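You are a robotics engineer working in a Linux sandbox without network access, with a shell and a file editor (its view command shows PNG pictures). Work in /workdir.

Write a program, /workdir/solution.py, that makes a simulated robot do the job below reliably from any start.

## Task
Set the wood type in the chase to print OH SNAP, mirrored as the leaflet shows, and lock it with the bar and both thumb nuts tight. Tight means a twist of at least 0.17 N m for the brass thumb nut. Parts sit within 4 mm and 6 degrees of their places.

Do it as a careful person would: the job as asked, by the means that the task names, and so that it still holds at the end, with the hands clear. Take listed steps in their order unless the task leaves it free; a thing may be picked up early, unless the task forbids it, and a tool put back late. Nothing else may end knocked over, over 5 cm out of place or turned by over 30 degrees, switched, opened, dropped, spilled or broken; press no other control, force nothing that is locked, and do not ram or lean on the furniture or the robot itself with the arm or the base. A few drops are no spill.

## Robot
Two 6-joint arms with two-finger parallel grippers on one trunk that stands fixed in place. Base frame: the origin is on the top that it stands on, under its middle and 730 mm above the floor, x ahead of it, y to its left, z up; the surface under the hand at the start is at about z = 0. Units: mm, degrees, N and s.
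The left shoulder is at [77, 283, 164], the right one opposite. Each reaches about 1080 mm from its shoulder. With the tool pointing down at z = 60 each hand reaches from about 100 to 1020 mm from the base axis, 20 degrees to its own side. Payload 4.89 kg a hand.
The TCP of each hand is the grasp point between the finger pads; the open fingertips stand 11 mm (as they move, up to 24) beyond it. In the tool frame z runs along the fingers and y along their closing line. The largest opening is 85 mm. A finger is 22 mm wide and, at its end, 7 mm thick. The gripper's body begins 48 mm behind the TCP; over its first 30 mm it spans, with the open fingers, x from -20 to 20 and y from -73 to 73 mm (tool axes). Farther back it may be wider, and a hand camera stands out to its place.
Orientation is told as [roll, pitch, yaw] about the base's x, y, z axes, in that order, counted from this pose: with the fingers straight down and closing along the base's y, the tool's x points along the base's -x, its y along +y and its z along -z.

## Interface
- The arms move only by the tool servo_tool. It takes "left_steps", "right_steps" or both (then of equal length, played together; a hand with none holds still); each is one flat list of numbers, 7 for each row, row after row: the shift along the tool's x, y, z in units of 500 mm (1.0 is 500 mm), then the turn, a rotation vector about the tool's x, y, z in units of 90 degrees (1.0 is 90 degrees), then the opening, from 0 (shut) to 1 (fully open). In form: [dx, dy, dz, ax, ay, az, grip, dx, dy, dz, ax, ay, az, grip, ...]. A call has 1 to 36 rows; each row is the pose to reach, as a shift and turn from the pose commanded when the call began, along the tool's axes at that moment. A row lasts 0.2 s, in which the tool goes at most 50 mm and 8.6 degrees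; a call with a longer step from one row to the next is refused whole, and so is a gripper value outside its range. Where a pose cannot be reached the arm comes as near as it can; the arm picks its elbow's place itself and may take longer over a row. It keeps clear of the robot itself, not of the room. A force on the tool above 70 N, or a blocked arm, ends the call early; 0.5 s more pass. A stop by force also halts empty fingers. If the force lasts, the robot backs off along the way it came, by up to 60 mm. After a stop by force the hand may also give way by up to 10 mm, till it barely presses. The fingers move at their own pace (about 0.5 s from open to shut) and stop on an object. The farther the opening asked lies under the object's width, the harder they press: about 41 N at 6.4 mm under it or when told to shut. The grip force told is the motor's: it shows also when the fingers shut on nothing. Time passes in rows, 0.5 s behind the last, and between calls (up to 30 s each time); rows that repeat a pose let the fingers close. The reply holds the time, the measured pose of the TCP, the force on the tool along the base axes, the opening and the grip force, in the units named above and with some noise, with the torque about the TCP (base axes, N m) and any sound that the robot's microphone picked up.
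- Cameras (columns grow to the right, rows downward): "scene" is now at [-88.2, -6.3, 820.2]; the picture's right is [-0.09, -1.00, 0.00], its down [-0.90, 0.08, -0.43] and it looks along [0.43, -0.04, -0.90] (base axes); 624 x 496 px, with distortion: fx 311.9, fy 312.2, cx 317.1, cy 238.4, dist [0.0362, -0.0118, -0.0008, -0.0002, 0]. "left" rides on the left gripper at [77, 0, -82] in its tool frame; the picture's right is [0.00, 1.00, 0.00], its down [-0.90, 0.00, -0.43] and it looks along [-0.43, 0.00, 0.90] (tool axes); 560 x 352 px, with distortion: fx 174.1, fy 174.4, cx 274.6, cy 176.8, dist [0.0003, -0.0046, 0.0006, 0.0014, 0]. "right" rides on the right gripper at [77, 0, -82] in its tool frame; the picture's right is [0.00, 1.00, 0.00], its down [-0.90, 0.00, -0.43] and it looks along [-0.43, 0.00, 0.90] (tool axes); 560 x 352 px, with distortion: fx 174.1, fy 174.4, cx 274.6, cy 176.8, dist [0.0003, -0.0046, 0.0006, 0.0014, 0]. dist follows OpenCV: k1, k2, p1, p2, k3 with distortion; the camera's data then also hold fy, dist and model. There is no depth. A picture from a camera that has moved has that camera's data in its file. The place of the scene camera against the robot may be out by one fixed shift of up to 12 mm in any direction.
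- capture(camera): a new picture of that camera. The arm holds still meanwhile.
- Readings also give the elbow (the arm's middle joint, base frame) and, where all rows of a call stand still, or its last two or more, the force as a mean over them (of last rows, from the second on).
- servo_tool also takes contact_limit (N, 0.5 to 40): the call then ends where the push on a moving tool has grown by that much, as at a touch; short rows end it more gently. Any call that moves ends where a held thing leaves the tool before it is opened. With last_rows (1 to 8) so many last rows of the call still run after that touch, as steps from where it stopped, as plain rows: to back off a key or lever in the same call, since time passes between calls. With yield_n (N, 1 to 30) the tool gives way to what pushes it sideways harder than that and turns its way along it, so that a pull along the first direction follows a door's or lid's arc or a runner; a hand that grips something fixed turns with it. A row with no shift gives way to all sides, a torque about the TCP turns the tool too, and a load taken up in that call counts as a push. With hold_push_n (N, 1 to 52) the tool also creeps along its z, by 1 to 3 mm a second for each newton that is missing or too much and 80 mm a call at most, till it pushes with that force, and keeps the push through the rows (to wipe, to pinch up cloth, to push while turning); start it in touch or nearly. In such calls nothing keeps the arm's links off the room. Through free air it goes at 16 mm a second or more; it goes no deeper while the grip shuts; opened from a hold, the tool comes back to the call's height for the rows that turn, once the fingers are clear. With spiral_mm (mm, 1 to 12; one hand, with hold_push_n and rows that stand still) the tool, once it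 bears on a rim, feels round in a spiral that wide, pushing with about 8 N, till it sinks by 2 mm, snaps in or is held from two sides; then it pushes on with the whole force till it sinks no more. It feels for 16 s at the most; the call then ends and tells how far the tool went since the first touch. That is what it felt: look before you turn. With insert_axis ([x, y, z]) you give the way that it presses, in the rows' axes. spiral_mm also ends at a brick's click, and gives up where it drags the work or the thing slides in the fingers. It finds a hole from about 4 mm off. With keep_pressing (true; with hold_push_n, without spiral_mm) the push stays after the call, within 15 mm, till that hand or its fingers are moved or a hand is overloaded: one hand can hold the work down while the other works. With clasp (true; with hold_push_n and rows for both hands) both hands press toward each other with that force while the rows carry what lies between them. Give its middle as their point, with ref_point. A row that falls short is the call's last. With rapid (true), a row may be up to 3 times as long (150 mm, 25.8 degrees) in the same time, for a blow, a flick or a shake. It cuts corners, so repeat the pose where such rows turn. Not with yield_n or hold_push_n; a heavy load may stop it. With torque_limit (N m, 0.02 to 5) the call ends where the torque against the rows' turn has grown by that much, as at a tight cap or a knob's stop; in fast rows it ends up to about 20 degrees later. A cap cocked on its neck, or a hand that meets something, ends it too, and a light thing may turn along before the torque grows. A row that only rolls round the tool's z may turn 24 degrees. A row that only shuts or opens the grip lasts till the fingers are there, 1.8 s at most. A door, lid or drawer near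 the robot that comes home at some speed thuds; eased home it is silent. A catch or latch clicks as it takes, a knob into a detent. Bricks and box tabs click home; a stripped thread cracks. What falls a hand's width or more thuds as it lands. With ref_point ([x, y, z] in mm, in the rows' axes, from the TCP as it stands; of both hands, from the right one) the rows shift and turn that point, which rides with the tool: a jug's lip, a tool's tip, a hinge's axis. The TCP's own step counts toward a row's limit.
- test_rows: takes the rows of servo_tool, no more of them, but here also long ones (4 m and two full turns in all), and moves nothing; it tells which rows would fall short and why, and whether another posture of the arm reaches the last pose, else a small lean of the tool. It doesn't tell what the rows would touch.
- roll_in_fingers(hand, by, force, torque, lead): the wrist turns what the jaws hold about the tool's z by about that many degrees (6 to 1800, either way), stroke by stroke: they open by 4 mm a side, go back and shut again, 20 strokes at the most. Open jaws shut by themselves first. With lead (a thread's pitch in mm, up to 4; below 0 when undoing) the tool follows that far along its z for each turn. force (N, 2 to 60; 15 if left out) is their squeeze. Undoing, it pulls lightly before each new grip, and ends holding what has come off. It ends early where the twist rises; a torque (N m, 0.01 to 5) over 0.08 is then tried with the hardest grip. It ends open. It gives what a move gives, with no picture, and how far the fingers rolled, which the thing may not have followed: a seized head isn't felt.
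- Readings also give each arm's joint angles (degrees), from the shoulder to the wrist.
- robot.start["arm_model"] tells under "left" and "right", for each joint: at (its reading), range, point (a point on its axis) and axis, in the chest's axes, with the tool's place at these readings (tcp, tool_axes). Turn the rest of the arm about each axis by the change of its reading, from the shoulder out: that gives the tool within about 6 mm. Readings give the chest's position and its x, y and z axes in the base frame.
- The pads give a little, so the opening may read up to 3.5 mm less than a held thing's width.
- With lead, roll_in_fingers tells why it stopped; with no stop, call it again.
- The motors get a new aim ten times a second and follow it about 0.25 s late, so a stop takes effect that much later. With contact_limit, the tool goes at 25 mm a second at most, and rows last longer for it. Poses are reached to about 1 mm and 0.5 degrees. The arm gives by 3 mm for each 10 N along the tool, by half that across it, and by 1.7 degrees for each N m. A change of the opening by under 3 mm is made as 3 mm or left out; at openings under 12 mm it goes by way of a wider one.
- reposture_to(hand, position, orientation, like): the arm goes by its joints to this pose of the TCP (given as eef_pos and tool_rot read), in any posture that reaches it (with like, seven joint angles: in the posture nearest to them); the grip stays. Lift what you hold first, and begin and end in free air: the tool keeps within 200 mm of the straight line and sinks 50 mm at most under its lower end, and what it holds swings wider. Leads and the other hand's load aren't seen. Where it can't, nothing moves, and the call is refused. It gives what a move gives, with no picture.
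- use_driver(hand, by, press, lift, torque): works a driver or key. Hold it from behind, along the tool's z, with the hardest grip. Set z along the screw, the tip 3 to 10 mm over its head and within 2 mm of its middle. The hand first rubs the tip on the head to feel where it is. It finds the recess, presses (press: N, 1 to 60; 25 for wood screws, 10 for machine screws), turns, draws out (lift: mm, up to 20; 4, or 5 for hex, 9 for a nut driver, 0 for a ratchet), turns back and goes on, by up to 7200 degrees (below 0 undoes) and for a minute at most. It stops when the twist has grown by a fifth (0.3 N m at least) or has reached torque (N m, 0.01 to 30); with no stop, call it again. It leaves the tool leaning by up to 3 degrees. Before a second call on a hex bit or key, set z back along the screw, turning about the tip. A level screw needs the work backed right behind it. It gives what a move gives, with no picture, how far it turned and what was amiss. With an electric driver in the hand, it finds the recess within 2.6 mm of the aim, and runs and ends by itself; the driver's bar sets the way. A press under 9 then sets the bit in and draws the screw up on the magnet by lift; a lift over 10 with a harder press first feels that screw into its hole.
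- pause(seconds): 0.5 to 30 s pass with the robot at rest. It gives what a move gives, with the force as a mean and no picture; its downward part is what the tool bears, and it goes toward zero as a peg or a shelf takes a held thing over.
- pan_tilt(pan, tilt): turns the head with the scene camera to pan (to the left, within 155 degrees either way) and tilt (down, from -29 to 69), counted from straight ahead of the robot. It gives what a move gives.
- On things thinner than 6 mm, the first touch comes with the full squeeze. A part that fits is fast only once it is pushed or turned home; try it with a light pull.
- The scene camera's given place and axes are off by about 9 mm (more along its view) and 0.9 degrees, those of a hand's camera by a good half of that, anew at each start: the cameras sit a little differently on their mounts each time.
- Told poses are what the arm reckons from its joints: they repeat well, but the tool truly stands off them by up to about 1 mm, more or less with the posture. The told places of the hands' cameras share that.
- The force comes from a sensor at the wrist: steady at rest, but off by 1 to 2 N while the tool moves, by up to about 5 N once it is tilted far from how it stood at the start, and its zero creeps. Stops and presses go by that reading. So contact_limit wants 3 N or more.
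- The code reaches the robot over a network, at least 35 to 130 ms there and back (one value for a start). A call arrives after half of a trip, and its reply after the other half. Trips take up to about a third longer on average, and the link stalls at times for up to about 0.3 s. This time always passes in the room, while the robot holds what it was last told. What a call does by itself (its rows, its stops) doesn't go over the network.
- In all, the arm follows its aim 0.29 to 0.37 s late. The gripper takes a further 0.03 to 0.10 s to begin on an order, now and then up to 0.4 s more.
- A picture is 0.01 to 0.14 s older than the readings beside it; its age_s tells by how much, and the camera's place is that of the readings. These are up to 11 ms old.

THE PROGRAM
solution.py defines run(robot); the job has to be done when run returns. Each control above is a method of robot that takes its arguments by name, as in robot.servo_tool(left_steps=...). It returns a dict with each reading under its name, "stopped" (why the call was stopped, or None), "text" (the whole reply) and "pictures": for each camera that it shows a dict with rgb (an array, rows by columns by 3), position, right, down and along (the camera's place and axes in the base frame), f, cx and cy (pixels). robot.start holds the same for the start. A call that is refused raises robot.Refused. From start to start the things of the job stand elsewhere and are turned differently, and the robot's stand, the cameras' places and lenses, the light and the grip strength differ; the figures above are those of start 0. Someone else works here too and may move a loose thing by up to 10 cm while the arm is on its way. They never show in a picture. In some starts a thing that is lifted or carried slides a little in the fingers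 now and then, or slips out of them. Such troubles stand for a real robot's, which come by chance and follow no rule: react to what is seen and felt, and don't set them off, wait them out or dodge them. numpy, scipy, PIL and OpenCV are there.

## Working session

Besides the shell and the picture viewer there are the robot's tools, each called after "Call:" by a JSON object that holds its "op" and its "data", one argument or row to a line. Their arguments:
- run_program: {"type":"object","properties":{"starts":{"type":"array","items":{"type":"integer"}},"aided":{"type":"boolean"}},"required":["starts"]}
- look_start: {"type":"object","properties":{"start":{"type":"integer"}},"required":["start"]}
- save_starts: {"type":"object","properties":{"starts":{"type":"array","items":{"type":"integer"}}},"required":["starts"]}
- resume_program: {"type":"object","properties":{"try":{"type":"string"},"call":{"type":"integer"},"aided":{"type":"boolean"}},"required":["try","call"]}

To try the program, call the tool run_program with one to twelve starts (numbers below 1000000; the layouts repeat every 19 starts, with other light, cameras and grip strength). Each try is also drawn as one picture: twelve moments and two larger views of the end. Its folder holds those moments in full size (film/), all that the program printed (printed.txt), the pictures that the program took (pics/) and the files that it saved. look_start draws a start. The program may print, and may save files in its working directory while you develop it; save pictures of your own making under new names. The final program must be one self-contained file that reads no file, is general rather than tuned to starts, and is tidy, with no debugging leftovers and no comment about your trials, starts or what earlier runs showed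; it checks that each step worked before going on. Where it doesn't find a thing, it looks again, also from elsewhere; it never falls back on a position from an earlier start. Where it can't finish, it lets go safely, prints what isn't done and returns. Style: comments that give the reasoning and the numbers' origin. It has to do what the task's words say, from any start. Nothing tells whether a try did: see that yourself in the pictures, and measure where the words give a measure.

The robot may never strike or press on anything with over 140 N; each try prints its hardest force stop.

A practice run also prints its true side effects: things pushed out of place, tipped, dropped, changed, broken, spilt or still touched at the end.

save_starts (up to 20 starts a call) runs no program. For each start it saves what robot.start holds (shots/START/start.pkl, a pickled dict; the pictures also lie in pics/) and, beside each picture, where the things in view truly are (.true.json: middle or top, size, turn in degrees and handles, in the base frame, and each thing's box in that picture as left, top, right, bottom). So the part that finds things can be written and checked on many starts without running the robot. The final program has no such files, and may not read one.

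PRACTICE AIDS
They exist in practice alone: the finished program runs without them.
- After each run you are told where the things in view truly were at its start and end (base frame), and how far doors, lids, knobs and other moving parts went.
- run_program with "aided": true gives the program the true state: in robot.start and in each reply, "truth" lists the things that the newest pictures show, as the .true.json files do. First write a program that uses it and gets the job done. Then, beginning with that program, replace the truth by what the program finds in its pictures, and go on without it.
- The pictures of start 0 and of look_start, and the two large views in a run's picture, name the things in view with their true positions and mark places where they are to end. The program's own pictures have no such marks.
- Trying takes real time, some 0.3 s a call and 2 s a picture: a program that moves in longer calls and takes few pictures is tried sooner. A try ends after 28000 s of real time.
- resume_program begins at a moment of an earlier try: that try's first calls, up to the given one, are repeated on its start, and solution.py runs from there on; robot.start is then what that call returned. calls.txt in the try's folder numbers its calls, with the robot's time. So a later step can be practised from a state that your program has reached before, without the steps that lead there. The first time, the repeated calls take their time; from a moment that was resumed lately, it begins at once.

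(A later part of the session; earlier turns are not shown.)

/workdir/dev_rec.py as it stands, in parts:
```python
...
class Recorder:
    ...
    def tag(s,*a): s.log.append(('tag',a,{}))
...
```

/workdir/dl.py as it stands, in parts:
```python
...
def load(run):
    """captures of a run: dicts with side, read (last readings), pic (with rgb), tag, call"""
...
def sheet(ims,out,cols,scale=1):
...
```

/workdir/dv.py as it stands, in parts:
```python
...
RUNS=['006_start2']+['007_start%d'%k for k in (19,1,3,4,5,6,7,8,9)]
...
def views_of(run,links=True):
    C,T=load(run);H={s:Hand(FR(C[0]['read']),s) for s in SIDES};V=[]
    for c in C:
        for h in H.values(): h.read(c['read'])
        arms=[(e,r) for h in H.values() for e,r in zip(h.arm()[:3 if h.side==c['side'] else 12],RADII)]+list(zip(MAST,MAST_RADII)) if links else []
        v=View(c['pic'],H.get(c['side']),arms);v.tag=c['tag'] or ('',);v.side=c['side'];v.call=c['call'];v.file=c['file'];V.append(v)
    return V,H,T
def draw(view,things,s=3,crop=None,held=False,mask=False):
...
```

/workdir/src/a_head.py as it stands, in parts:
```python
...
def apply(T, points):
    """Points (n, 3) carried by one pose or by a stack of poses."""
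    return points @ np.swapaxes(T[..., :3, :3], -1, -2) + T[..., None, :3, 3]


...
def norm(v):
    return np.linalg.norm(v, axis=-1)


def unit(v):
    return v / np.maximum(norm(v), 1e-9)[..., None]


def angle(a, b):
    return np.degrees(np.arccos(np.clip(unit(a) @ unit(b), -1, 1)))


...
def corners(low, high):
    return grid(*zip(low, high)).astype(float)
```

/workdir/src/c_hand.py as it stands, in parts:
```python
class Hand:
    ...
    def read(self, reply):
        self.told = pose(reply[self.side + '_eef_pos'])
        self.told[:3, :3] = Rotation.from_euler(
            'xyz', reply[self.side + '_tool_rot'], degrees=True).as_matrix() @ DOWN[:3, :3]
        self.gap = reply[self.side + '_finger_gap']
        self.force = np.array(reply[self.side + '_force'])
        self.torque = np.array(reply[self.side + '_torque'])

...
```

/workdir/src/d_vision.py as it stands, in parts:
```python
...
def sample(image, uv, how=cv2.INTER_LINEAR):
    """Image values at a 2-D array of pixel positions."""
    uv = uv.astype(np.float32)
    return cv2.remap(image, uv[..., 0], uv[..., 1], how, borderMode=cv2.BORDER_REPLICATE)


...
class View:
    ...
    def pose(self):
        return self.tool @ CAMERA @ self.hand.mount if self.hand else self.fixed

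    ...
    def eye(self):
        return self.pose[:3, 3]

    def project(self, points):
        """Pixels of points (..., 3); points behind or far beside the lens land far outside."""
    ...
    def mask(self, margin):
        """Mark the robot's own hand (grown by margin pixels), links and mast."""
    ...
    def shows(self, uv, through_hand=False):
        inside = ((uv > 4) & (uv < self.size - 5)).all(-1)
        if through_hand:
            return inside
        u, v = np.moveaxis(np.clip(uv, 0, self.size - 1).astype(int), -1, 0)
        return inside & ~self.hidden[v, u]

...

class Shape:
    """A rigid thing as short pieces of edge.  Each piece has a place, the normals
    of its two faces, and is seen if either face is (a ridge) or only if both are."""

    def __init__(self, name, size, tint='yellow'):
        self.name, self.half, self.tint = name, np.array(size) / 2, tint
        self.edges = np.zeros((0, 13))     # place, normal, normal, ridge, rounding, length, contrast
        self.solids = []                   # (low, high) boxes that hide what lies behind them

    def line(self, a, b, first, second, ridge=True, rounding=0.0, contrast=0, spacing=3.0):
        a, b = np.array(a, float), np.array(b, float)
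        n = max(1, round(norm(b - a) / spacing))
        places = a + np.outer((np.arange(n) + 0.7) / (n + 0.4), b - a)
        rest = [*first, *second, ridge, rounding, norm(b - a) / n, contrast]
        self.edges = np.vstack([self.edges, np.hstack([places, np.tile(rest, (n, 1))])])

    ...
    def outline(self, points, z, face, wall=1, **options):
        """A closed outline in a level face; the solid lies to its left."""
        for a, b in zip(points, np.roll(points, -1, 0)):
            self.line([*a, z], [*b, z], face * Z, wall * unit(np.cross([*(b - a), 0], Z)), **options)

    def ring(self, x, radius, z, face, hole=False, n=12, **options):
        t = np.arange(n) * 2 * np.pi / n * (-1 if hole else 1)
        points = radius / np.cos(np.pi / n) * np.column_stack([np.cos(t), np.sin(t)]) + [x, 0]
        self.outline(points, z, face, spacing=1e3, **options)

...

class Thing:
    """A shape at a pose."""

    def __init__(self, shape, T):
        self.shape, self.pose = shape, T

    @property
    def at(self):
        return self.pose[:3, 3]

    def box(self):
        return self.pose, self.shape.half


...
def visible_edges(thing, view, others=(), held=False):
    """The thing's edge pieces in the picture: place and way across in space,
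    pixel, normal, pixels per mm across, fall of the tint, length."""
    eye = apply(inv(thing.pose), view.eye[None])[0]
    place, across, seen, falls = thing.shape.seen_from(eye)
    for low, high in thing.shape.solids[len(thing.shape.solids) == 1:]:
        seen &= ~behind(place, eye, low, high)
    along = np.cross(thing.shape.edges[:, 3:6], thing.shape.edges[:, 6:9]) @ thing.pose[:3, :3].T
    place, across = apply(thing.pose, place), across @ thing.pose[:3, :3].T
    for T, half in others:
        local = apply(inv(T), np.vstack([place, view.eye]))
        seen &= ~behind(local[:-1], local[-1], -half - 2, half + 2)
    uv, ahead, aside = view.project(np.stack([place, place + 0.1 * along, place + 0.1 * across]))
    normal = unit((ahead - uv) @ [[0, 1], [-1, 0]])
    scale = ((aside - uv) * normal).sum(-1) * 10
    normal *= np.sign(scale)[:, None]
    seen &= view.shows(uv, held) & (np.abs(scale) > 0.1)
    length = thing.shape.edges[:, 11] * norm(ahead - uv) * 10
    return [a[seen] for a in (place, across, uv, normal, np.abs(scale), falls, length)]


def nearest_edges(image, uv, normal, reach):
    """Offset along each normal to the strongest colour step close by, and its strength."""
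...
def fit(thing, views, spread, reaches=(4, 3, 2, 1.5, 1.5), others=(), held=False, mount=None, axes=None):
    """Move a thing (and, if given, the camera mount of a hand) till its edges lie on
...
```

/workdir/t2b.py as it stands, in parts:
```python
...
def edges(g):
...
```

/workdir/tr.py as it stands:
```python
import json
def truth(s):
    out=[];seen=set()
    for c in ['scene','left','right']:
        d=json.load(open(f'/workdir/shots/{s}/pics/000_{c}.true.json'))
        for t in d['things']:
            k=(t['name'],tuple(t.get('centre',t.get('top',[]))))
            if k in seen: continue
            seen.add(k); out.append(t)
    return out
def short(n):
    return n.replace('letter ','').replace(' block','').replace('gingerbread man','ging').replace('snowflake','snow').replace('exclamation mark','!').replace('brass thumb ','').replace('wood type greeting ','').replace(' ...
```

View /workdir/start0/pics/000_scene.png

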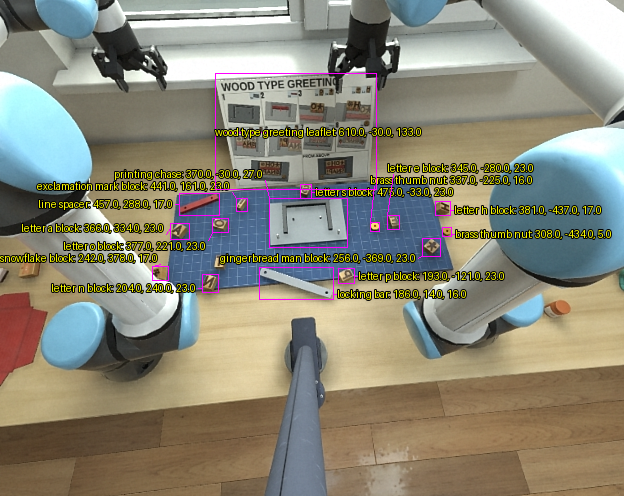

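```bash
cd /workdir; cat > t10.py <<'E'
from dv import *
V,H,T=views_of('007_start19',links=False)
for t in T: print(t)
print([(v.side,v.tag[0],short(v.tag[1]['name']) if len(v.tag)>1 else '') for v in V])
sheet([v.rgb for v in V[1:7]],'v/a.png',2,1.5)
E
python t10.py | cut -c1-420
```

```text
{'name': 'gingerbread man block', 'centre': [256.0, -369.0, 23.0], 'size': [30.0, 34.0, 23.0], 'yaw': -141.0, 'tilt': 0, 'foot_top_z': [11.0, 34.0]}
{'name': 'letter o block', 'centre': [377.0, 221.0, 23.0], 'size': [26.0, 34.0, 23.0], 'yaw': 159.0, 'tilt': 0, 'foot_top_z': [11.0, 34.0]}
{'name': 'letter h block', 'centre': [381.0, -437.0, 17.0], 'size': [25.0, 34.0, 23.0], 'yaw': 167.0, 'tilt': 24, 'foot_top_z': [0.0, 35.0]}
{'name': 'snowflake block', 'centre': [242.0, 378.0, 17.0], 'size': [32.0, 34.0, 23.0], 'yaw': -90.0, 'tilt': 22, 'foot_top_z': [0.0, 33.0]}
{'name': 'letter s block', 'centre': [475.0, -33.0, 23.0], 'size': [23.0, 34.0, 23.0], 'yaw': -118.0, 'tilt': 0, 'foot_top_z': [11.0, 34.0]}
{'name': 'letter n block', 'centre': [204.0, 240.0, 23.0], 'size': [26.0, 34.0, 23.0], 'yaw': -110.0, 'tilt': 0, 'foot_top_z': [11.0, 34.0]}
{'name': 'letter a block', 'centre': [366.0, 334.0, 23.0], 'size': [27.0, 34.0, 23.0], 'yaw': -123.0, 'tilt': 0, 'foot_top_z': [11.0, 34.0]}
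{'name': 'letter p block', 'centre': [193.0, -121.0, 23.0], 'size': [24.0, 34.0, 23.0], 'yaw': -158.0, 'tilt': 0, 'foot_top_z': [11.0, 34.0]}
{'name': 'exclamation mark block', 'centre': [441.0, 161.0, 23.0], 'size': [14.0, 34.0, 23.0], 'yaw': -122.0, 'tilt': 0, 'foot_top_z': [11.0, 34.0]}
{'name': 'line spacer', 'centre': [457.0, 288.0, 17.0], 'size': [115.0, 18.0, 12.0], 'yaw': 111.0, 'tilt': 0, 'foot_top_z': [11.0, 23.0]}
{'name': 'locking bar', 'centre': [186.0, 14.0, 16.0], 'size': [200.0, 22.0, 12.0], 'yaw': 68.0, 'tilt': 12, 'foot_top_z': [0.0, 33.0]}
{'name': 'brass thumb nut', 'centre': [337.0, -225.0, 16.0], 'size': [24.0, 24.0, 10.0], 'yaw': 18.0, 'tilt': 0, 'foot_top_z': [11.0, 21.0]}
{'name': 'brass thumb nut', 'centre': [308.0, -434.0, 5.0], 'size': [24.0, 24.0, 10.0], 'yaw': 111.0, 'tilt': 0, 'foot_top_z': [0.0, 10.0]}
{'name': 'wood type greeting leaflet', 'centre': [610.0, -30.0, 133.0], 'size': [420.0, 193.0, 265.0], 'yaw': -90.0, 'tilt': 0, 'foot_top_z': [0.0, 265.0]}
{'name': 'printing chase', 'centre': [370.0, -30.0, 27.0], 'size': [220.0, 140.0, 31.0], 'yaw': -90.0, 'tilt': 0, 'foot_top_z': [11.0, 42.0]}
{'name': 'letter e block', 'centre': [345.0, -280.0, 23.0], 'size': [22.0, 34.0, 23.0], 'yaw': -83.0, 'tilt': 0, 'foot_top_z': [11.0, 34.0]}
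{'name': 'box leaflet', 'centre': [519.0, 880.0, 133.0], 'size': [420.0, 193.0, 265.0], 'yaw': -90.0, 'tilt': 0, 'foot_top_z': [0.0, 265.0]}
{'name': 'blue project board', 'centre': [345.0, -30.0, 6.0], 'size': [780.0, 310.0, 11.0], 'yaw': -90.0, 'tilt': 0, 'foot_top_z': [0.0, 11.0]}
{'name': 'letter t block', 'centre': [260.0, 215.0, 23.0], 'size': [22.0, 34.0, 23.0], 'yaw': -96.0, 'tilt': 0, 'foot_top_z': [11.0, 34.0]}
{'name': 'wooden stamp', 'centre': [290.0, 720.0, 11.0], 'size': [36.0, 46.0, 21.0], 'yaw': -82.0, 'tilt': 0, 'foot_top_z': [0.0, 21.0]}
{'name': 'white tray', 'centre': [230.0, -630.0, 14.0], 'size': [110.0, 85.0, 28.0], 'yaw': -90.0, 'tilt': 0, 'foot_top_z': [0.0, 28.0]}
{'name': 'paint pot', 'centre': [60.0, -640.0, 24.0], 'size': [35.0, 35.0, 48.0], 'yaw': -90.0, 'tilt': 0, 'foot_top_z': [0.0, 48.0]}
[('scene', '', ''), ('left', 'cal', ''), ('left', 'cal', ''), ('left', 'cal', ''), ('left', 'cal', ''), ('left', 'cal', ''), ('left', 'cal', ''), ('left', 'cal', ''), ('left', 'survey', ''), ('left', 'survey', ''), ('left', 'survey', ''), ('left', 'survey', ''), ('left', 'survey', ''), ('left', 'survey', ''), ('left', 'survey', ''), ('left', 'survey', ''), ('left', 'close', 'snow'), ('left', 'close', 'snow'), ('left'
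```

View /workdir/v/a.png

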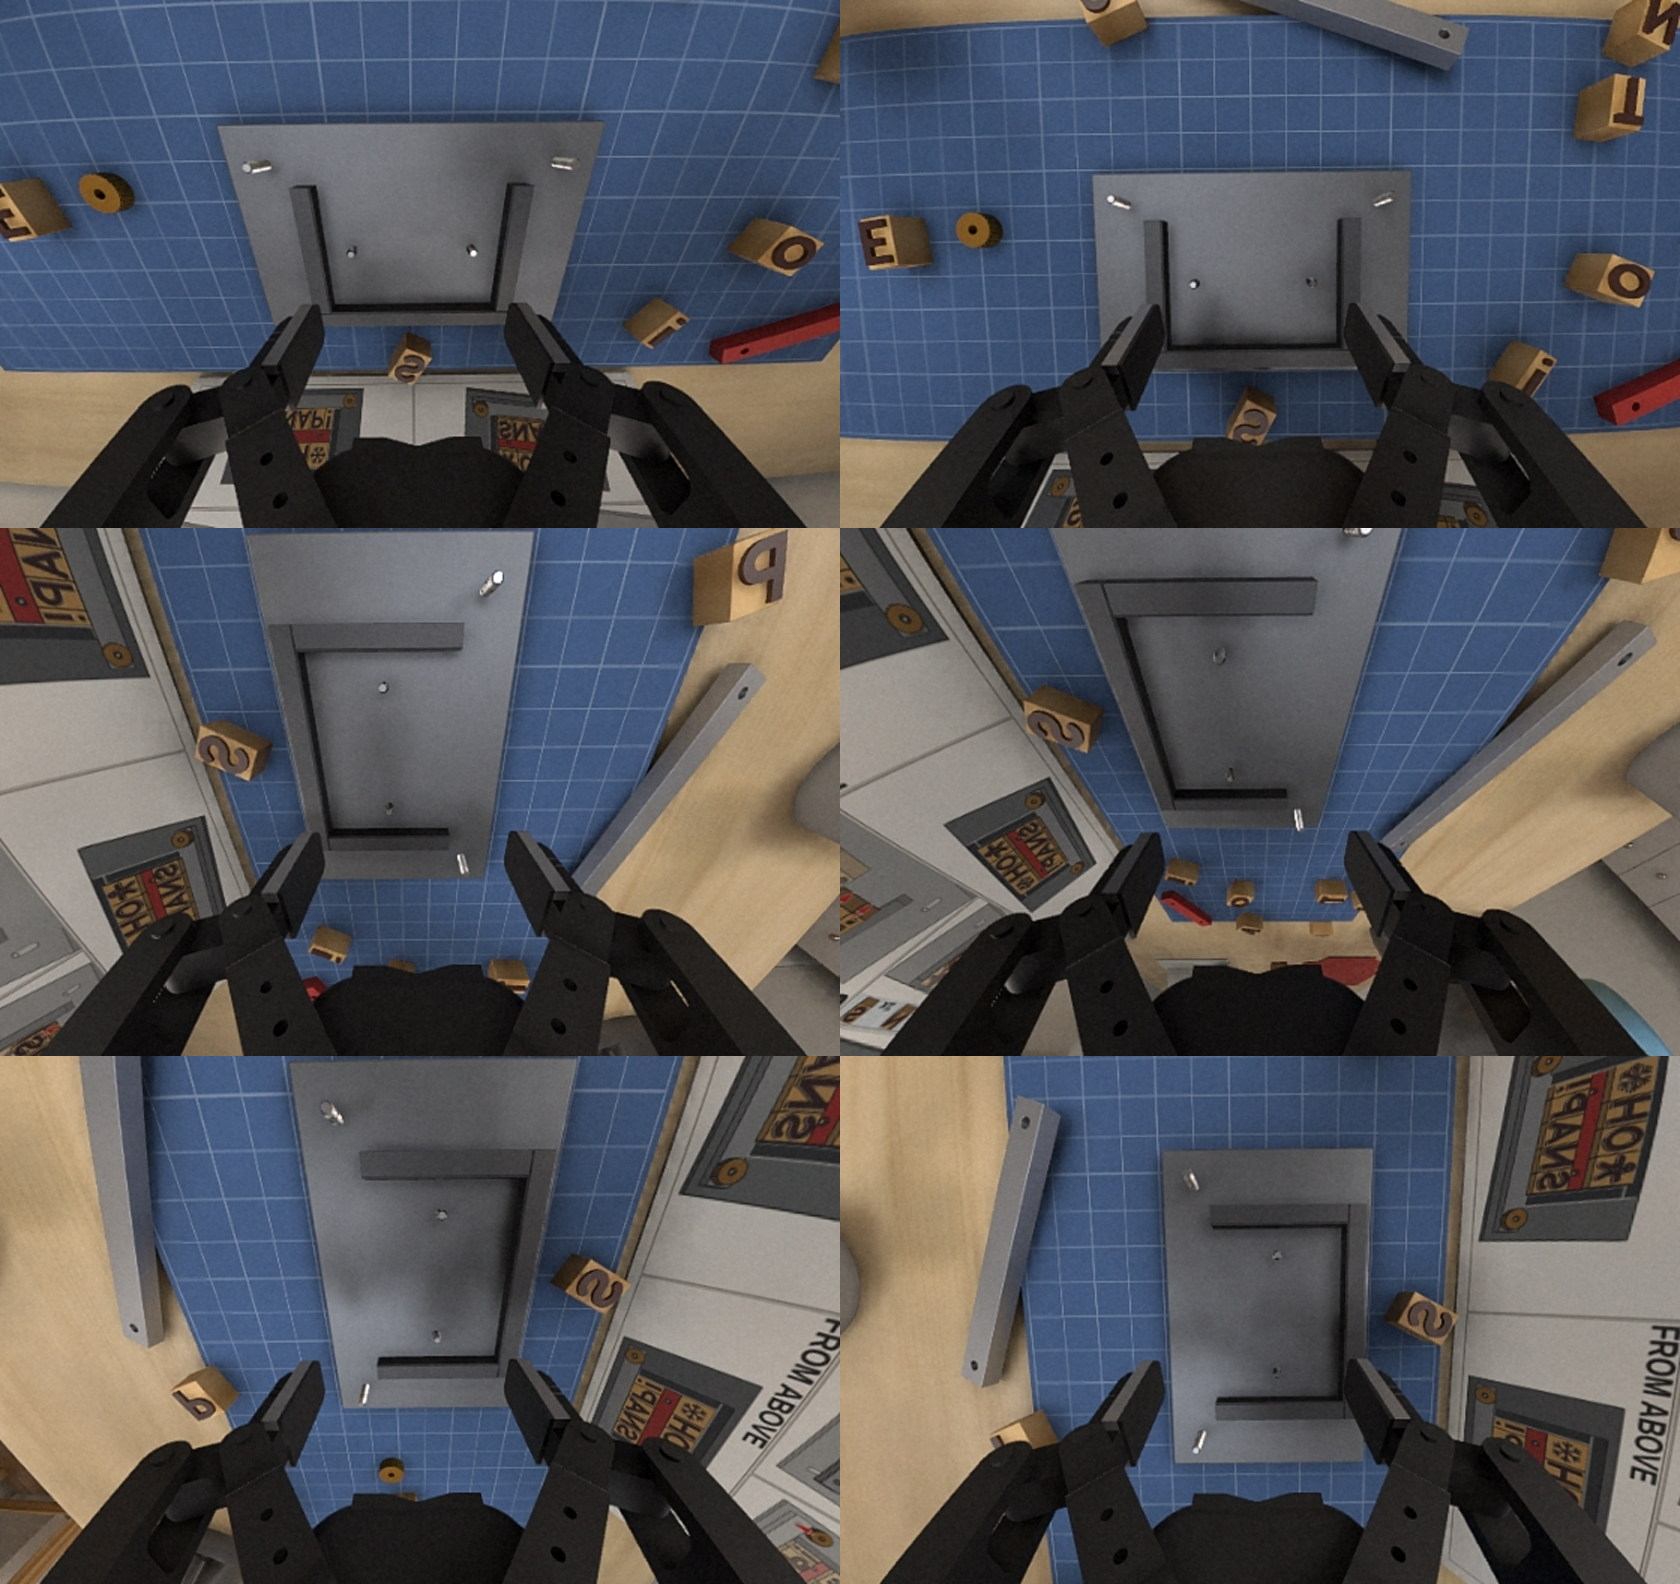

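```bash
cd /workdir; cat > t11.py <<'E'
from dv import *
M=pickle.load(open('mounts.pkl','rb'))
acc={}
res=0.1
g=np.arange(-10,10.01,res)
for run in RUNS:
    V,H,T=views_of(run,False);c=[t for t in T if 'chase' in t['name']][0]['centre']
    for s,h in H.items():
        h.mount=M[run,s]
        cal=[v for v in V if v.side==s and v.tag[0]=='cal'];t=Thing(CHASE,pose((c[0],c[1],21),(0,0,-90)))
        fit(t,cal,(10,10,1,.1,.1,3),(4,3,2,1.5,1.5))
        for name,(x,y,zs) in dict(p1=(41,7,(0,4,6,8,10,12)),p2=(-41,7,(0,4,6,8,10,12)),s1=(86,-48,(0,10,18,20,21,22)),s2=(-86,-48,(0,10,18,20,21,22))).items():
            for z in zs:
                P=np.stack([x+g[None]+0*g[:,None],y-g[:,None]+0*g[None],np.full((len(g),)*2,z)],-1)
                for v in cal:
                    uv=v.project(apply(t.pose,P))
                    if v.shows(uv).all():
                        im=sample(v.rgb,uv,cv2.INTER_CUBIC).astype('f4').mean(-1)
                        acc.setdefault((name,z),[]).append(im/np.median(im))
ims=[]
for k,a in acc.items():
    m=np.mean(a,0);im=np.clip((m-0.4)*150,0,255).astype('u1');im[100,::4]=255;im[::4,100]=255;ims.append(im)
pickle.dump({k:np.mean(a,0) for k,a in acc.items()},open('v/pins.pkl','wb'))
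sheet(ims,'v/a.png',6,1.2)
E
python t11.py
```

```text
(no output)
```

View /workdir/v/a.png

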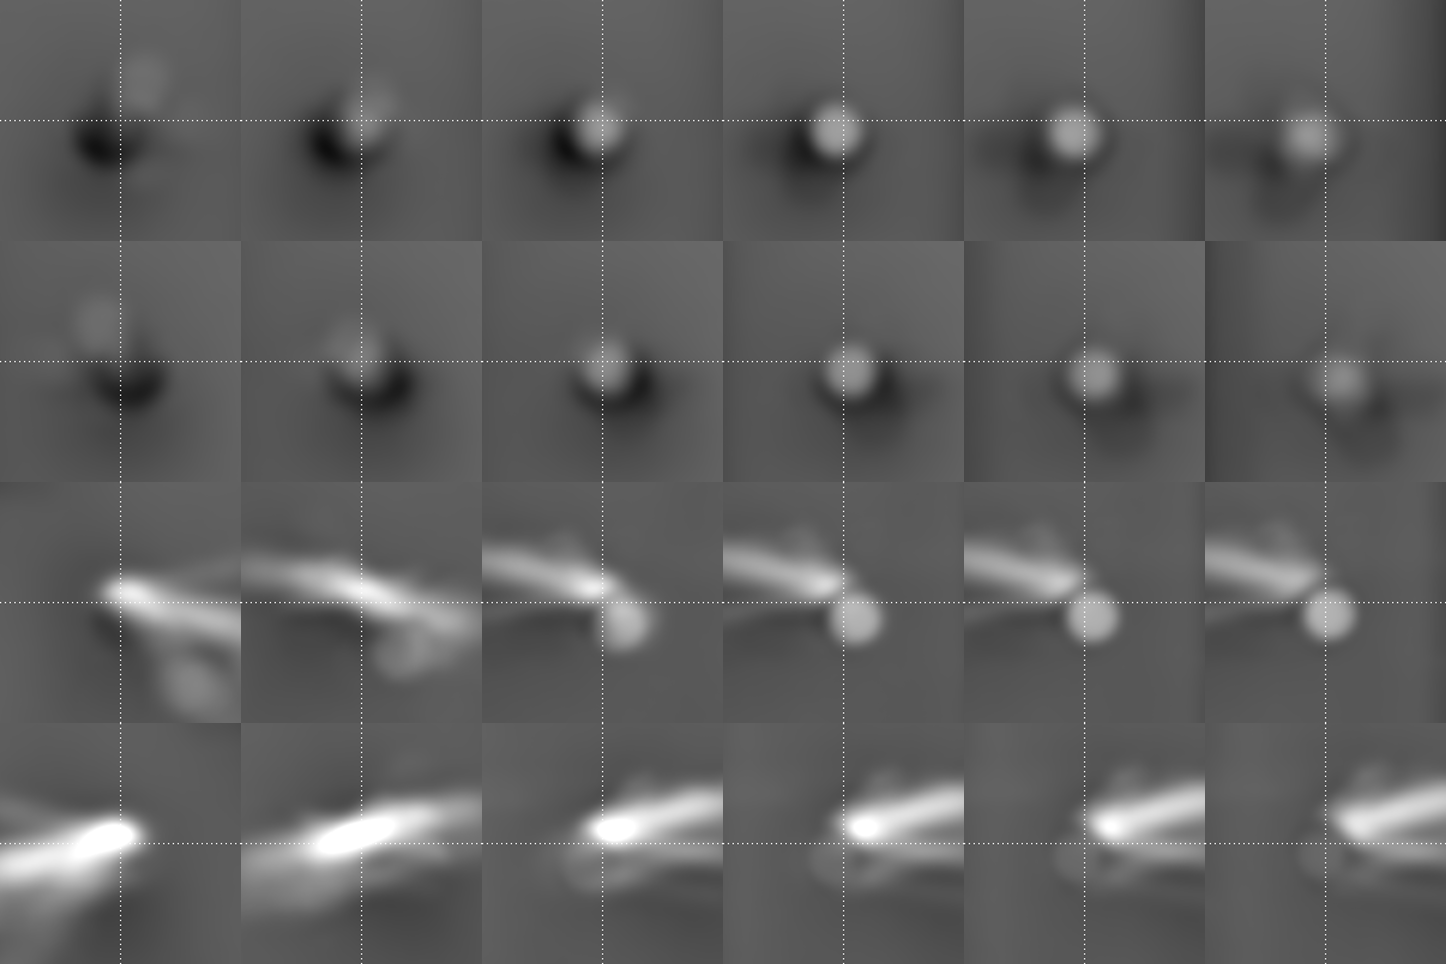

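```bash
cd /workdir
cat > t12.py <<'E'
from dv import *
M=pickle.load(open('mounts.pkl','rb'))
acc={}
res=0.125
g=np.arange(-20,20.01,res)
OUT={}
for run in RUNS:
    V,H,T=views_of(run,False)
    for s,h in H.items(): h.mount=M[run,s]
    for v in V[1:]: v.mask(4)
    for x in T:
        n=short(x['name'])
        if 'block' not in x['name'] or x['tilt']>0: continue
        w=x['size'][0];sh=Shape(n,(w,34,23));sh.box((-w/2,-17,-11.5),(w/2,17,9.5),0.8)
        c=np.array(x['centre']);c[2]=22.5 if c[2]>17 else 11.5
        for s in H:
            t=Thing(sh,pose(c,(0,0,x['yaw'])))
            vs=[v for v in V if v.side==s and norm(v.eye-c)<215 and angle(v.eye-c,Z)<50 and v.shows(v.project(apply(t.pose,corners(-sh.half,sh.half)))).all()]
            if len(vs)<2: continue
            share=fit(t,vs,(2,2,1,.1,.1,2),(2,1.5,1.5,1.5))
            if share<0.6: continue
            OUT.setdefault(n,[]).append((t.pose,[(v.file,v.pose) for v in vs]))
            for z in (9.5,10.5,11,11.5,12):
                P=np.stack([g[None]+0*g[:,None],-g[:,None]+0*g[None],np.full((len(g),)*2,z)],-1)
                for v in vs:
                    im=sample(v.rgb,v.project(apply(t.pose,P)),cv2.INTER_CUBIC).astype('f4')
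                    k=int(w/2/res)-8;im=im/np.percentile(im[40:280,160-k:160+k,0],85)
                    acc.setdefault((n,z),[]).append((im,(150/norm(v.eye-c))**3))
A={k:sum(i*w for i,w in a)/sum(w for i,w in a) for k,a in acc.items()}
pickle.dump(A,open('v/glyphs.pkl','wb'))
names=sorted({k[0] for k in A})
for n in names: print(n,len(acc[n,11]),[round(float((np.hypot(*np.gradient(A[n,z][40:280,100:220,0]))**2).sum()),2) for z in (9.5,10.5,11,11.5,12)])
sheet([np.clip(A[n,11.5]*200,0,255).astype('u1') for n in names],'v/a.png',4)
E
python t12.py
```

```text
! 49 [14.44, 13.72, 12.55, 11.12, 9.61]
a 18 [5.58, 6.31, 6.25, 5.94, 5.49]
e 32 [5.68, 6.03, 5.78, 5.27, 4.62]
ging 16 [5.82, 7.03, 7.11, 6.66, 5.89]
h 8 [6.04, 7.29, 7.03, 6.13, 5.02]
n 22 [8.25, 9.2, 9.01, 8.22, 7.12]
o 18 [6.69, 7.7, 7.73, 7.17, 6.28]
p 10 [4.08, 4.71, 4.65, 4.42, 4.14]
s 37 [6.66, 7.44, 7.05, 6.18, 5.1]
snow 9 [4.96, 5.11, 4.78, 4.27, 3.69]
t 18 [6.33, 7.73, 7.72, 6.92, 5.67]
```

View /workdir/v/a.png

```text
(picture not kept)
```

```bash
cd /workdir; cat > src/e_parts.py <<'E'
# ------------------------------------------------------------------- the parts
# Sizes are measured from close pictures.  A part's axes are those of the chase
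# when it is set: x to the robot's right, y away from the robot, z up.

BOARD_TOP, PLATE_TOP, RAIL = 11.0, 21.0, 12.0
BOARD_MIDDLE, BOARD_HALF = (0, -25), np.array([390, 155])
POCKET = 59.0                              # half the width between the side rails
PIN, PIN_TOP = (40.25, 6.0), 9.0
STUD, STUD_TOP = (86.4, -49.2), 21.4
SHOULDER, FACE = 8.5, 11.5                 # top of a block's body and of its letter


def arc(x, y, rx, ry, start, end):
    t = np.radians(np.linspace(start, end, 25))
    return np.column_stack([x + rx * np.cos(t), y + ry * np.sin(t)])


def upright(x):
    return [(x, -14.4), (x, 14.4)]


def level(left, right, y):
    return [(left, y), (right, y)]


def snow_strokes():
    twig = np.array([[(0, 0), (12.6, 0)], [(7, 0), (11, 3.6)], [(7, 0), (11, -3.6)]]) @ [1, 1j]
    return [np.column_stack([s.real, s.imag]) for k in range(6) for s in twig * np.exp(1j * np.pi * k / 3)]


# Each block's width, its pen width and its mirrored letter as strokes.  Strokes of
# two points end square, longer ones round.  E and T are spare type, known only
# so that they are not mistaken for other letters.
TYPE = {
    'gingerbread man': (30, 5.2, [[(-10.2, 2.5), (0, 2.5), (10.2, 2.5)], arc(0, 9.9, 2.1, 2.1, 0, 360),
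                                  arc(0, 0.5, 2.4, 4, 0, 360), [(-6.3, -11.7), (-2, -4), (2, -4), (6.3, -11.7)],
                                  level(-3, 3, 0)]),
    'O': (26, 5.2, [arc(0, 0, 8.4, 11.8, 0, 360)]),
    'H': (25, 5.2, [upright(-7.9), upright(7.9), level(-8, 8, 0)]),
    'snowflake': (32, 2.4, snow_strokes()),
    'S': (23, 5.2, [np.vstack([arc(0, 5.9, 6.9, 5.9, 160, -90), arc(0, -5.9, 6.9, 5.9, 90, 340)])]),
    'N': (26, 5.2, [upright(-8.4), upright(8.4), [(-8.2, -12), (8.2, 12)]]),
    'A': (27, 5.2, [[(-9.2, -12), (0, 12), (9.2, -12)], level(-6, 6, -5.4)]),
    'P': (24, 5.2, [upright(7.4), np.vstack([(7, 11.8), arc(-0.6, 5.3, 6.6, 6.5, 90, 270), (7, -1.2)])]),
    '!': (14, 5.2, [[(0, -5), (0, 14.4)], [(0, -11.7)] * 3]),
    'E': (22, 5.2, [upright(6.4), level(-9, 9, 11.8), level(-5.7, 9, 0), level(-9, 9, -11.8)]),
    'T': (22, 5.2, [upright(0), level(-9, 9, 11.8)])}
HALF_TURN_ALIKE = ('O', 'H', 'snowflake', 'S', 'N', 'spacer', 'bar', 'nut')


def letter_picture(pen, strokes):
    """A letter drawn at 10 pixels per mm, with its middle at pixel 200."""
    picture = np.zeros((401, 401), np.uint8)
    for stroke in strokes:
        points = np.array(stroke, float) * 10 + 200
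        for a, b in zip(points, points[1:]):
            side = unit(b - a) @ [[0, 1], [-1, 0]] * pen * 5
            cv2.fillConvexPoly(picture, np.rint([a + side, b + side, b - side, a - side]).astype(np.int32), 1)
        for point in np.rint(points).astype(int).tolist() * (len(points) > 2):
            cv2.circle(picture, point, round(pen * 5), 1, -1)
    return picture


def make_block(name):
    width, pen, strokes = TYPE[name]
    block = Shape(name, (width, 34, 2 * FACE))
    block.box((-width / 2, -17, -FACE), (width / 2, 17, SHOULDER), ROUND)
    block.letter = letter_picture(pen, strokes)
    for contour in cv2.findContours(block.letter, cv2.RETR_LIST, cv2.CHAIN_APPROX_NONE)[0]:
        points = (cv2.approxPolyDP(contour, 3, True)[::-1, 0] - 200) / 10
        block.outline(points, FACE, 1, contrast=1)
    return block


def make_strip(name, size, hole_at, hole, tint):
    strip = Shape(name, size, tint)
    strip.box(-strip.half, strip.half, ROUND, spacing=4)
    for x, face in itertools.product((-hole_at, hole_at), (-1, 1)):
        strip.ring(x, hole / 2, face * strip.half[2], face, hole=True, n=8, contrast=-1)
    return strip


def make_nut():
    nut = Shape('nut', (24, 24, 10))
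    for face in (-1, 1):
        nut.ring(0, 11.8, 5 * face, face, n=20)
        nut.ring(0, 3.2, 5 * face, face, hole=True, n=8, contrast=-1)
    return nut


def make_chase():
    chase = Shape('chase', (220, 140, 20), 'grey')
    inner, outer, front, back, rear = POCKET, 71, -37.2, 50.8, 62.6
    chase.solids += [np.array(box, float) for box in (
        ((-outer, back, 0), (outer, rear, RAIL)), ((inner, front, 0), (outer, rear, RAIL)),
        ((-outer, front, 0), (-inner, rear, RAIL)))]
    chase.outline(np.array([(-110, -70), (110, -70), (110, 70), (-110, 70.0)]), 0, 1, rounding=0.8, spacing=6)
    rails = np.array([(inner, front), (outer, front), (outer, rear), (-outer, rear),
                      (-outer, front), (-inner, front), (-inner, back), (inner, back)], float)
    chase.outline(rails, RAIL, 1, rounding=0.8, spacing=5)
    chase.outline(rails, 0, 1, ridge=False, spacing=5)
    return chase


ROUND = 0.8
CHASE = make_chase()
SHAPES = {name: make_block(name) for name in TYPE}
SHAPES.update(spacer=make_strip('spacer', (115, 18, 12), PIN[0], 7, 'red'),
              bar=make_strip('bar', (200, 22, 12), STUD[0], 7, 'grey'), nut=make_nut())


E
cat >> dv.py <<'E'
def canon(n):
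    n=short(n); return {'ging':'gingerbread man','snow':'snowflake'}.get(n,n.upper() if len(n)==1 else n)
E
cat > t13.py <<'E'
from dv import *
A=pickle.load(open('v/glyphs.pkl','rb'))
ims=[]
for n in sorted({k[0] for k in A}):
    im=np.clip(A[n,11]*200,0,255).astype('u1');sh=SHAPES[canon(n)]
    for e in sh.edges[sh.edges[:,12]==1]:
        p=(160+8*e[0],160-8*e[1]);cv2.circle(im,(int(round(p[0])),int(round(p[1]))),1,(0,255,255),-1)
        cv2.line(im,(int(round(p[0])),int(round(p[1]))),(int(p[0]+6*e[6]),int(p[1]-6*e[7])),(0,255,0))
    ims.append(im);print(n,len(sh.edges),end='; ')
sheet(ims,'v/a.png',4)
E
python t13.py
```

```text
! 116; a 150; e 146; ging 161; h 154; n 164; o 152; p 146; s 150; snow 198; t 132; 
```

View /workdir/v/a.png

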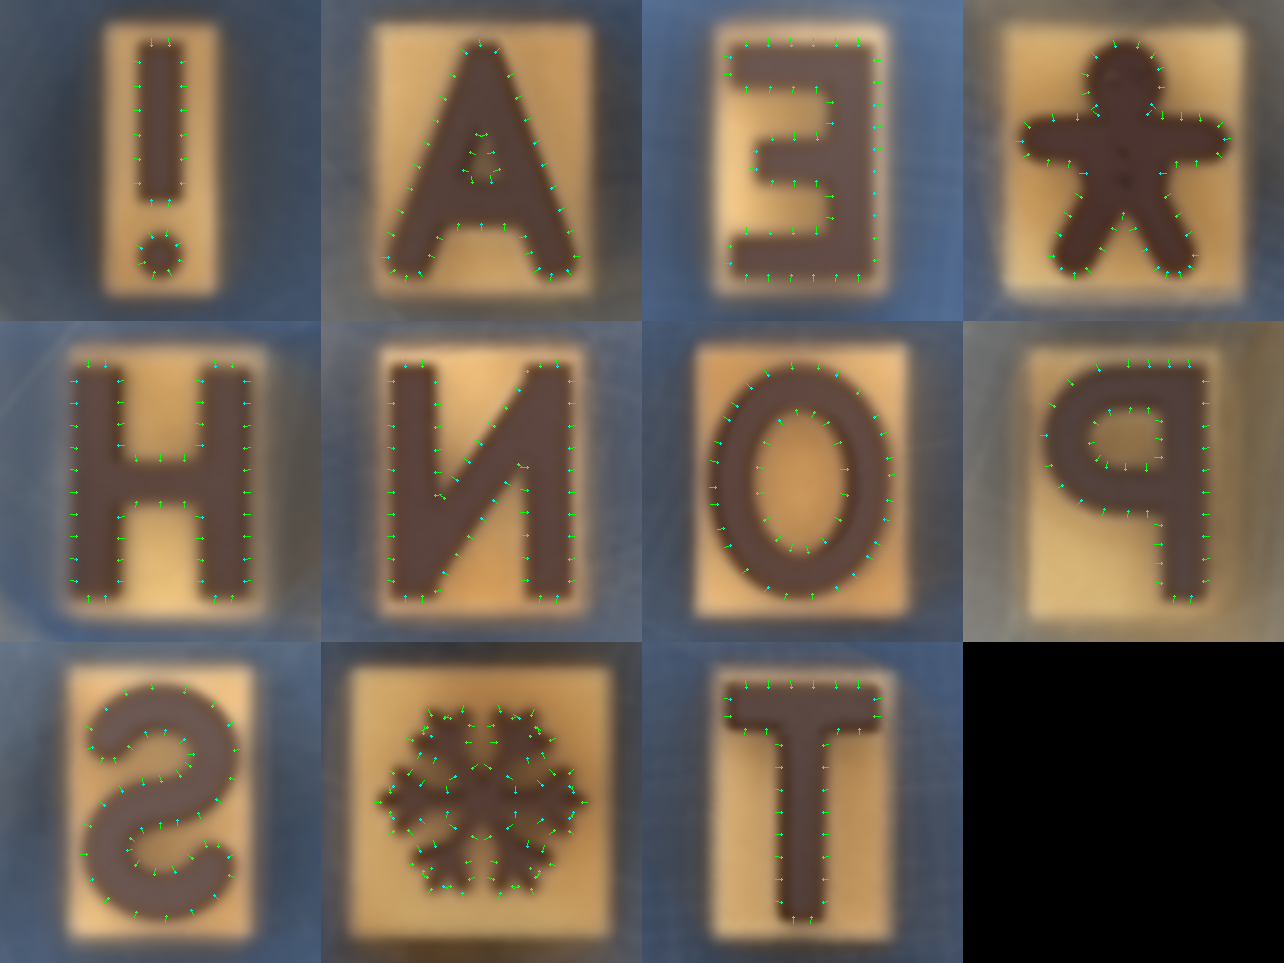

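```bash
cd /workdir; python - <<'E'
import re
s=open('src/d_vision.py').read()
a=s.index('class Shape:');b=s.index('class Thing:')
s=s[:a]+'''RIDGE, FOOT, MARK = range(3)


class Shape:
    """A rigid thing as short pieces of edge, each between two faces.  A RIDGE is seen
    if either face is, a FOOT only if both are, and a MARK (the outline of a letter
    or hole) if the first is.  size is a ridge's rounding or a letter's relief."""

    def __init__(self, name, size, tint='yellow'):
        self.name, self.half, self.tint = name, np.array(size) / 2, tint
        self.edges = np.zeros((0, 12))     # place, two normals, kind, size, length
        self.solids = []                   # (low, high) boxes that hide edges behind them

    def line(self, a, b, first, second, kind=RIDGE, size=0.0, spacing=3.0):
        a, b = np.array(a, float), np.array(b, float)
        n = max(1, round(norm(b - a) / spacing))
        places = a + np.outer((np.arange(n) + 0.7) / (n + 0.4), b - a)
        rest = [*first, *second, kind, size, norm(b - a) / n]
        self.edges = np.vstack([self.edges, np.hstack([places, np.tile(rest, (n, 1))])])

    def box(self, low, high, **options):
        ends, axes = np.array([low, high], float), np.eye(3)
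        for k, (i, j) in enumerate([(1, 2), (0, 2), (0, 1)]):
            for s, t in itertools.product((0, 1), repeat=2):
                a = ends[0].copy()
                a[i], a[j] = ends[s, i], ends[t, j]
                self.line(a, a + axes[k] * (ends[1] - ends[0]),
                          axes[i] * (2 * s - 1), axes[j] * (2 * t - 1), **options)

    def outline(self, points, z, face=1, **options):
        """A closed outline in a face that looks up (1) or down (-1); the solid is to its left."""
        for a, b in zip(points, np.roll(points, -1, 0)):
            self.line([*a, z], [*b, z], face * Z, unit(np.cross([*(b - a), 0], Z)), **options)

    def ring(self, x, radius, z, n, **options):
        """A circle in the top or bottom face, as n tangents."""
        t = np.arange(n) * 2 * np.pi / n
        points = radius / np.cos(np.pi / n) * np.column_stack([np.cos(t), np.sin(t)]) + [x, 0]
        self.outline(points, z, np.sign(z), spacing=np.inf, **options)

    def seen_from(self, eyes):
        """For eyes (..., 3) in the shape's axes: where each piece appears, the way out
        across it, whether it is seen, and whether the tint falls (1) or rises (-1) that way."""
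        place, first, second = self.edges[:, 0:3], self.edges[:, 3:6], self.edges[:, 6:9]
        kind, size = self.edges[:, 9:11].T
        ridge, mark = kind == RIDGE, kind == MARK
        ray = unit(eyes[..., None, :] - place)
        a, b = (ray * first).sum(-1), (ray * second).sum(-1)
        across = unit(np.cross(np.cross(first, second), ray))
        across *= np.sign((across * (second + ridge[:, None] * first)).sum(-1))[..., None]
        seen = np.where(ridge, np.maximum(a, b) > 0.1, (a > 0.2) & (mark | (b > 0)))
        contour = ridge & (np.minimum(a, b) < 0.1)
        rounded = np.where(contour[..., None], across, unit(first + second)) - first - second
        # A letter's wall is as dark as its face, so where the wall shows, its foot is the outline.
        inset = np.where(ridge[:, None], rounded, -first * (b > 0)[..., None])
        return place + size[:, None] * inset, across, seen, contour * 1.0 - (mark & (size > 0))


'''+s[b:]
s=s.replace("thing.shape.solids[len(thing.shape.solids) == 1:]","thing.shape.solids")
open('src/d_vision.py','w').write(s)
s=open('src/e_parts.py').read()
s=s.replace("SHOULDER), ROUND)","SHOULDER), size=ROUND)").replace("[::-1, 0]","[:, 0]").replace("block.outline(points, FACE, 1, contrast=1)","block.outline(points, FACE, kind=MARK, size=FACE - SHOULDER)")
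s=s.replace("strip.half, ROUND,","strip.half, size=ROUND,").replace("strip.ring(x, hole / 2, face * strip.half[2], face, hole=True, n=8, contrast=-1)","strip.ring(x, hole / 2, face * strip.half[2], 8, kind=MARK)")
s=s.replace("nut.ring(0, 11.8, 5 * face, face, n=20)","nut.ring(0, 11.8, 5 * face, 20)").replace("nut.ring(0, 3.2, 5 * face, face, hole=True, n=8, contrast=-1)","nut.ring(0, 3.2, 5 * face, 8, kind=MARK)")
s=s.replace("0, 1, rounding=0.8","0, size=0.8").replace("RAIL, 1, rounding=0.8","RAIL, size=0.8").replace("0, 1, ridge=False","0, kind=FOOT")
open('src/e_parts.py','w').write(s)
E
cat > t14.py <<'E'
from dv import *
import dv
M=pickle.load(open('mounts.pkl','rb'))
cases=[]
for run in RUNS:
    V,H,T=views_of(run,False)
    for s,h in H.items(): h.mount=M[run,s]
    for v in V[1:]: v.mask(4)
    for x in T:
        if not any(w in x['name'] for w in('block','nut','spacer','bar')) or x['tilt']>0: continue
        n=canon(x['name']);sh=SHAPES[n]
        c=np.array(x['centre']);c[2]=sh.half[2]+(11 if x['foot_top_z'][0]>5 else 0)
        for s in H:
            P=pose(c,(0,0,x['yaw']))
            vs=[v for v in V if v.side==s and norm(v.eye-c)<230 and angle(v.eye-c,Z)<55 and v.shows(v.project(c))]
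            if len(vs)>=3: cases.append((n,P,vs))
pickle.dump(cases,open('v/cases.pkl','wb'))
def cost(t,vs):
    o=[]
    for v in vs:
        _,_,uv,nn,sc,f,_=visible_edges(t,v)
        if len(uv):
            off,st=nearest_edges(v.rgb,uv,nn,1.5);o.append(np.where(st>0.06,np.minimum(off**2,.5),.5))
    return np.concatenate(o).mean()
B=[c for c in cases if c[0] in TYPE][::2];print(len(B))
for sh_,r in ((8.5,.8),(9,.8),(9.5,.8),(8,.8),(9,.4),(9,1.2),(9,0)):
    dv.SHOULDER=sh_;dv.ROUND=r;S={n:make_block(n) for n in TYPE};R=[]
    for n,P,vs in B:
        t=Thing(S[n],P);share=fit(t,vs,(2,2,2,.1,.1,2),(2,1.5,1.5,1.5));R.append((cost(t,vs),share,*(t.at-P[:3,3])))
    print(sh_,r,np.round(np.median(R,0),4).tolist(),np.std(R,0))
E
python t14.py
```

```text
36
8.5 0.8 [0.3156, 0.516, 0.1031, -0.0047, 0.3576] [0.04 0.11 0.45 0.43 0.95]
9 0.8 [0.3073, 0.5343, 0.1349, 0.0076, 0.1589] [0.04 0.11 0.42 0.45 0.77]
9.5 0.8 [0.296, 0.5556, 0.2101, -0.0071, -0.0137] [0.05 0.11 0.42 0.47 0.67]
8 0.8 [0.3278, 0.4916, 0.0743, 0.0011, -0.0741] [0.04 0.11 0.46 0.44 1.1 ]
9 0.4 [0.2947, 0.5527, 0.1642, -0.0035, 0.2027] [0.05 0.11 0.46 0.44 0.74]
9 1.2 [0.315, 0.5333, 0.0967, -0.0027, 0.1401] [0.04 0.1  0.41 0.41 0.84]
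9 0 [0.2922, 0.5591, 0.2022, 0.0073, 0.1136] [0.05 0.11 0.5  0.51 0.72]
```

```bash
cd /workdir; cat > t15.py <<'E'
from dv import *
import dv
cases=pickle.load(open('v/cases.pkl','rb'))
def cost(t,vs):
    o=[]
    for v in vs:
        _,_,uv,nn,sc,f,_=visible_edges(t,v)
        if len(uv):
            off,st=nearest_edges(v.rgb,uv,nn,1.5);o.append(np.where(st>0.06,np.minimum(off**2,.5),.5))
    return np.concatenate(o).mean()
B=[c for c in cases if c[0] in TYPE][::2]
for sh_,r in ((9.5,.3),(10,.3),(10.5,.3),(10,0),(10,.6)):
    dv.SHOULDER=sh_;dv.ROUND=r;S={n:make_block(n) for n in TYPE};R=[]
    for n,P,vs in B:
        t=Thing(S[n],P);share=fit(t,vs,(2,2,2,.1,.1,2),(2,1.5,1.5,1.5));R.append((cost(t,vs),share,*(t.at-P[:3,3])))
    print(sh_,r,np.round(np.median(R,0),4).tolist(),np.std(R,0))
dv.SHOULDER=9.5;dv.ROUND=.3;S=dict(SHAPES);S.update({n:make_block(n) for n in TYPE})
ims=[]
for n,P,vs in B[::4]+[c for c in cases if c[0]=='nut'][:3]:
    t=Thing(S[n],P);fit(t,vs,(2,2,2,.1,.1,2),(2,1.5,1.5,1.5));v=min(vs,key=lambda v:norm(v.eye-t.at))
    ims.append(draw(v,[t],5,(t.at,36)))
sheet(ims,'v/a.png',4)
E
python t15.py
```

```text
9.5 0.3 [0.2918, 0.5711, 0.2035, -0.0094, -0.1973] [0.05 0.11 0.48 0.49 0.66]
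10 0.3 [0.2931, 0.5855, 0.2353, -0.0059, -0.3856] [0.05 0.1  0.49 0.48 0.61]
10.5 0.3 [0.285, 0.6131, 0.2213, -0.0176, -0.8592] [0.05 0.11 0.48 0.45 0.64]
10 0 [0.2894, 0.5852, 0.2273, -0.0128, -0.4743] [0.05 0.11 0.52 0.49 0.6 ]
10 0.6 [0.2972, 0.5851, 0.2207, -0.0038, -0.3276] [0.05 0.11 0.44 0.44 0.56]
```

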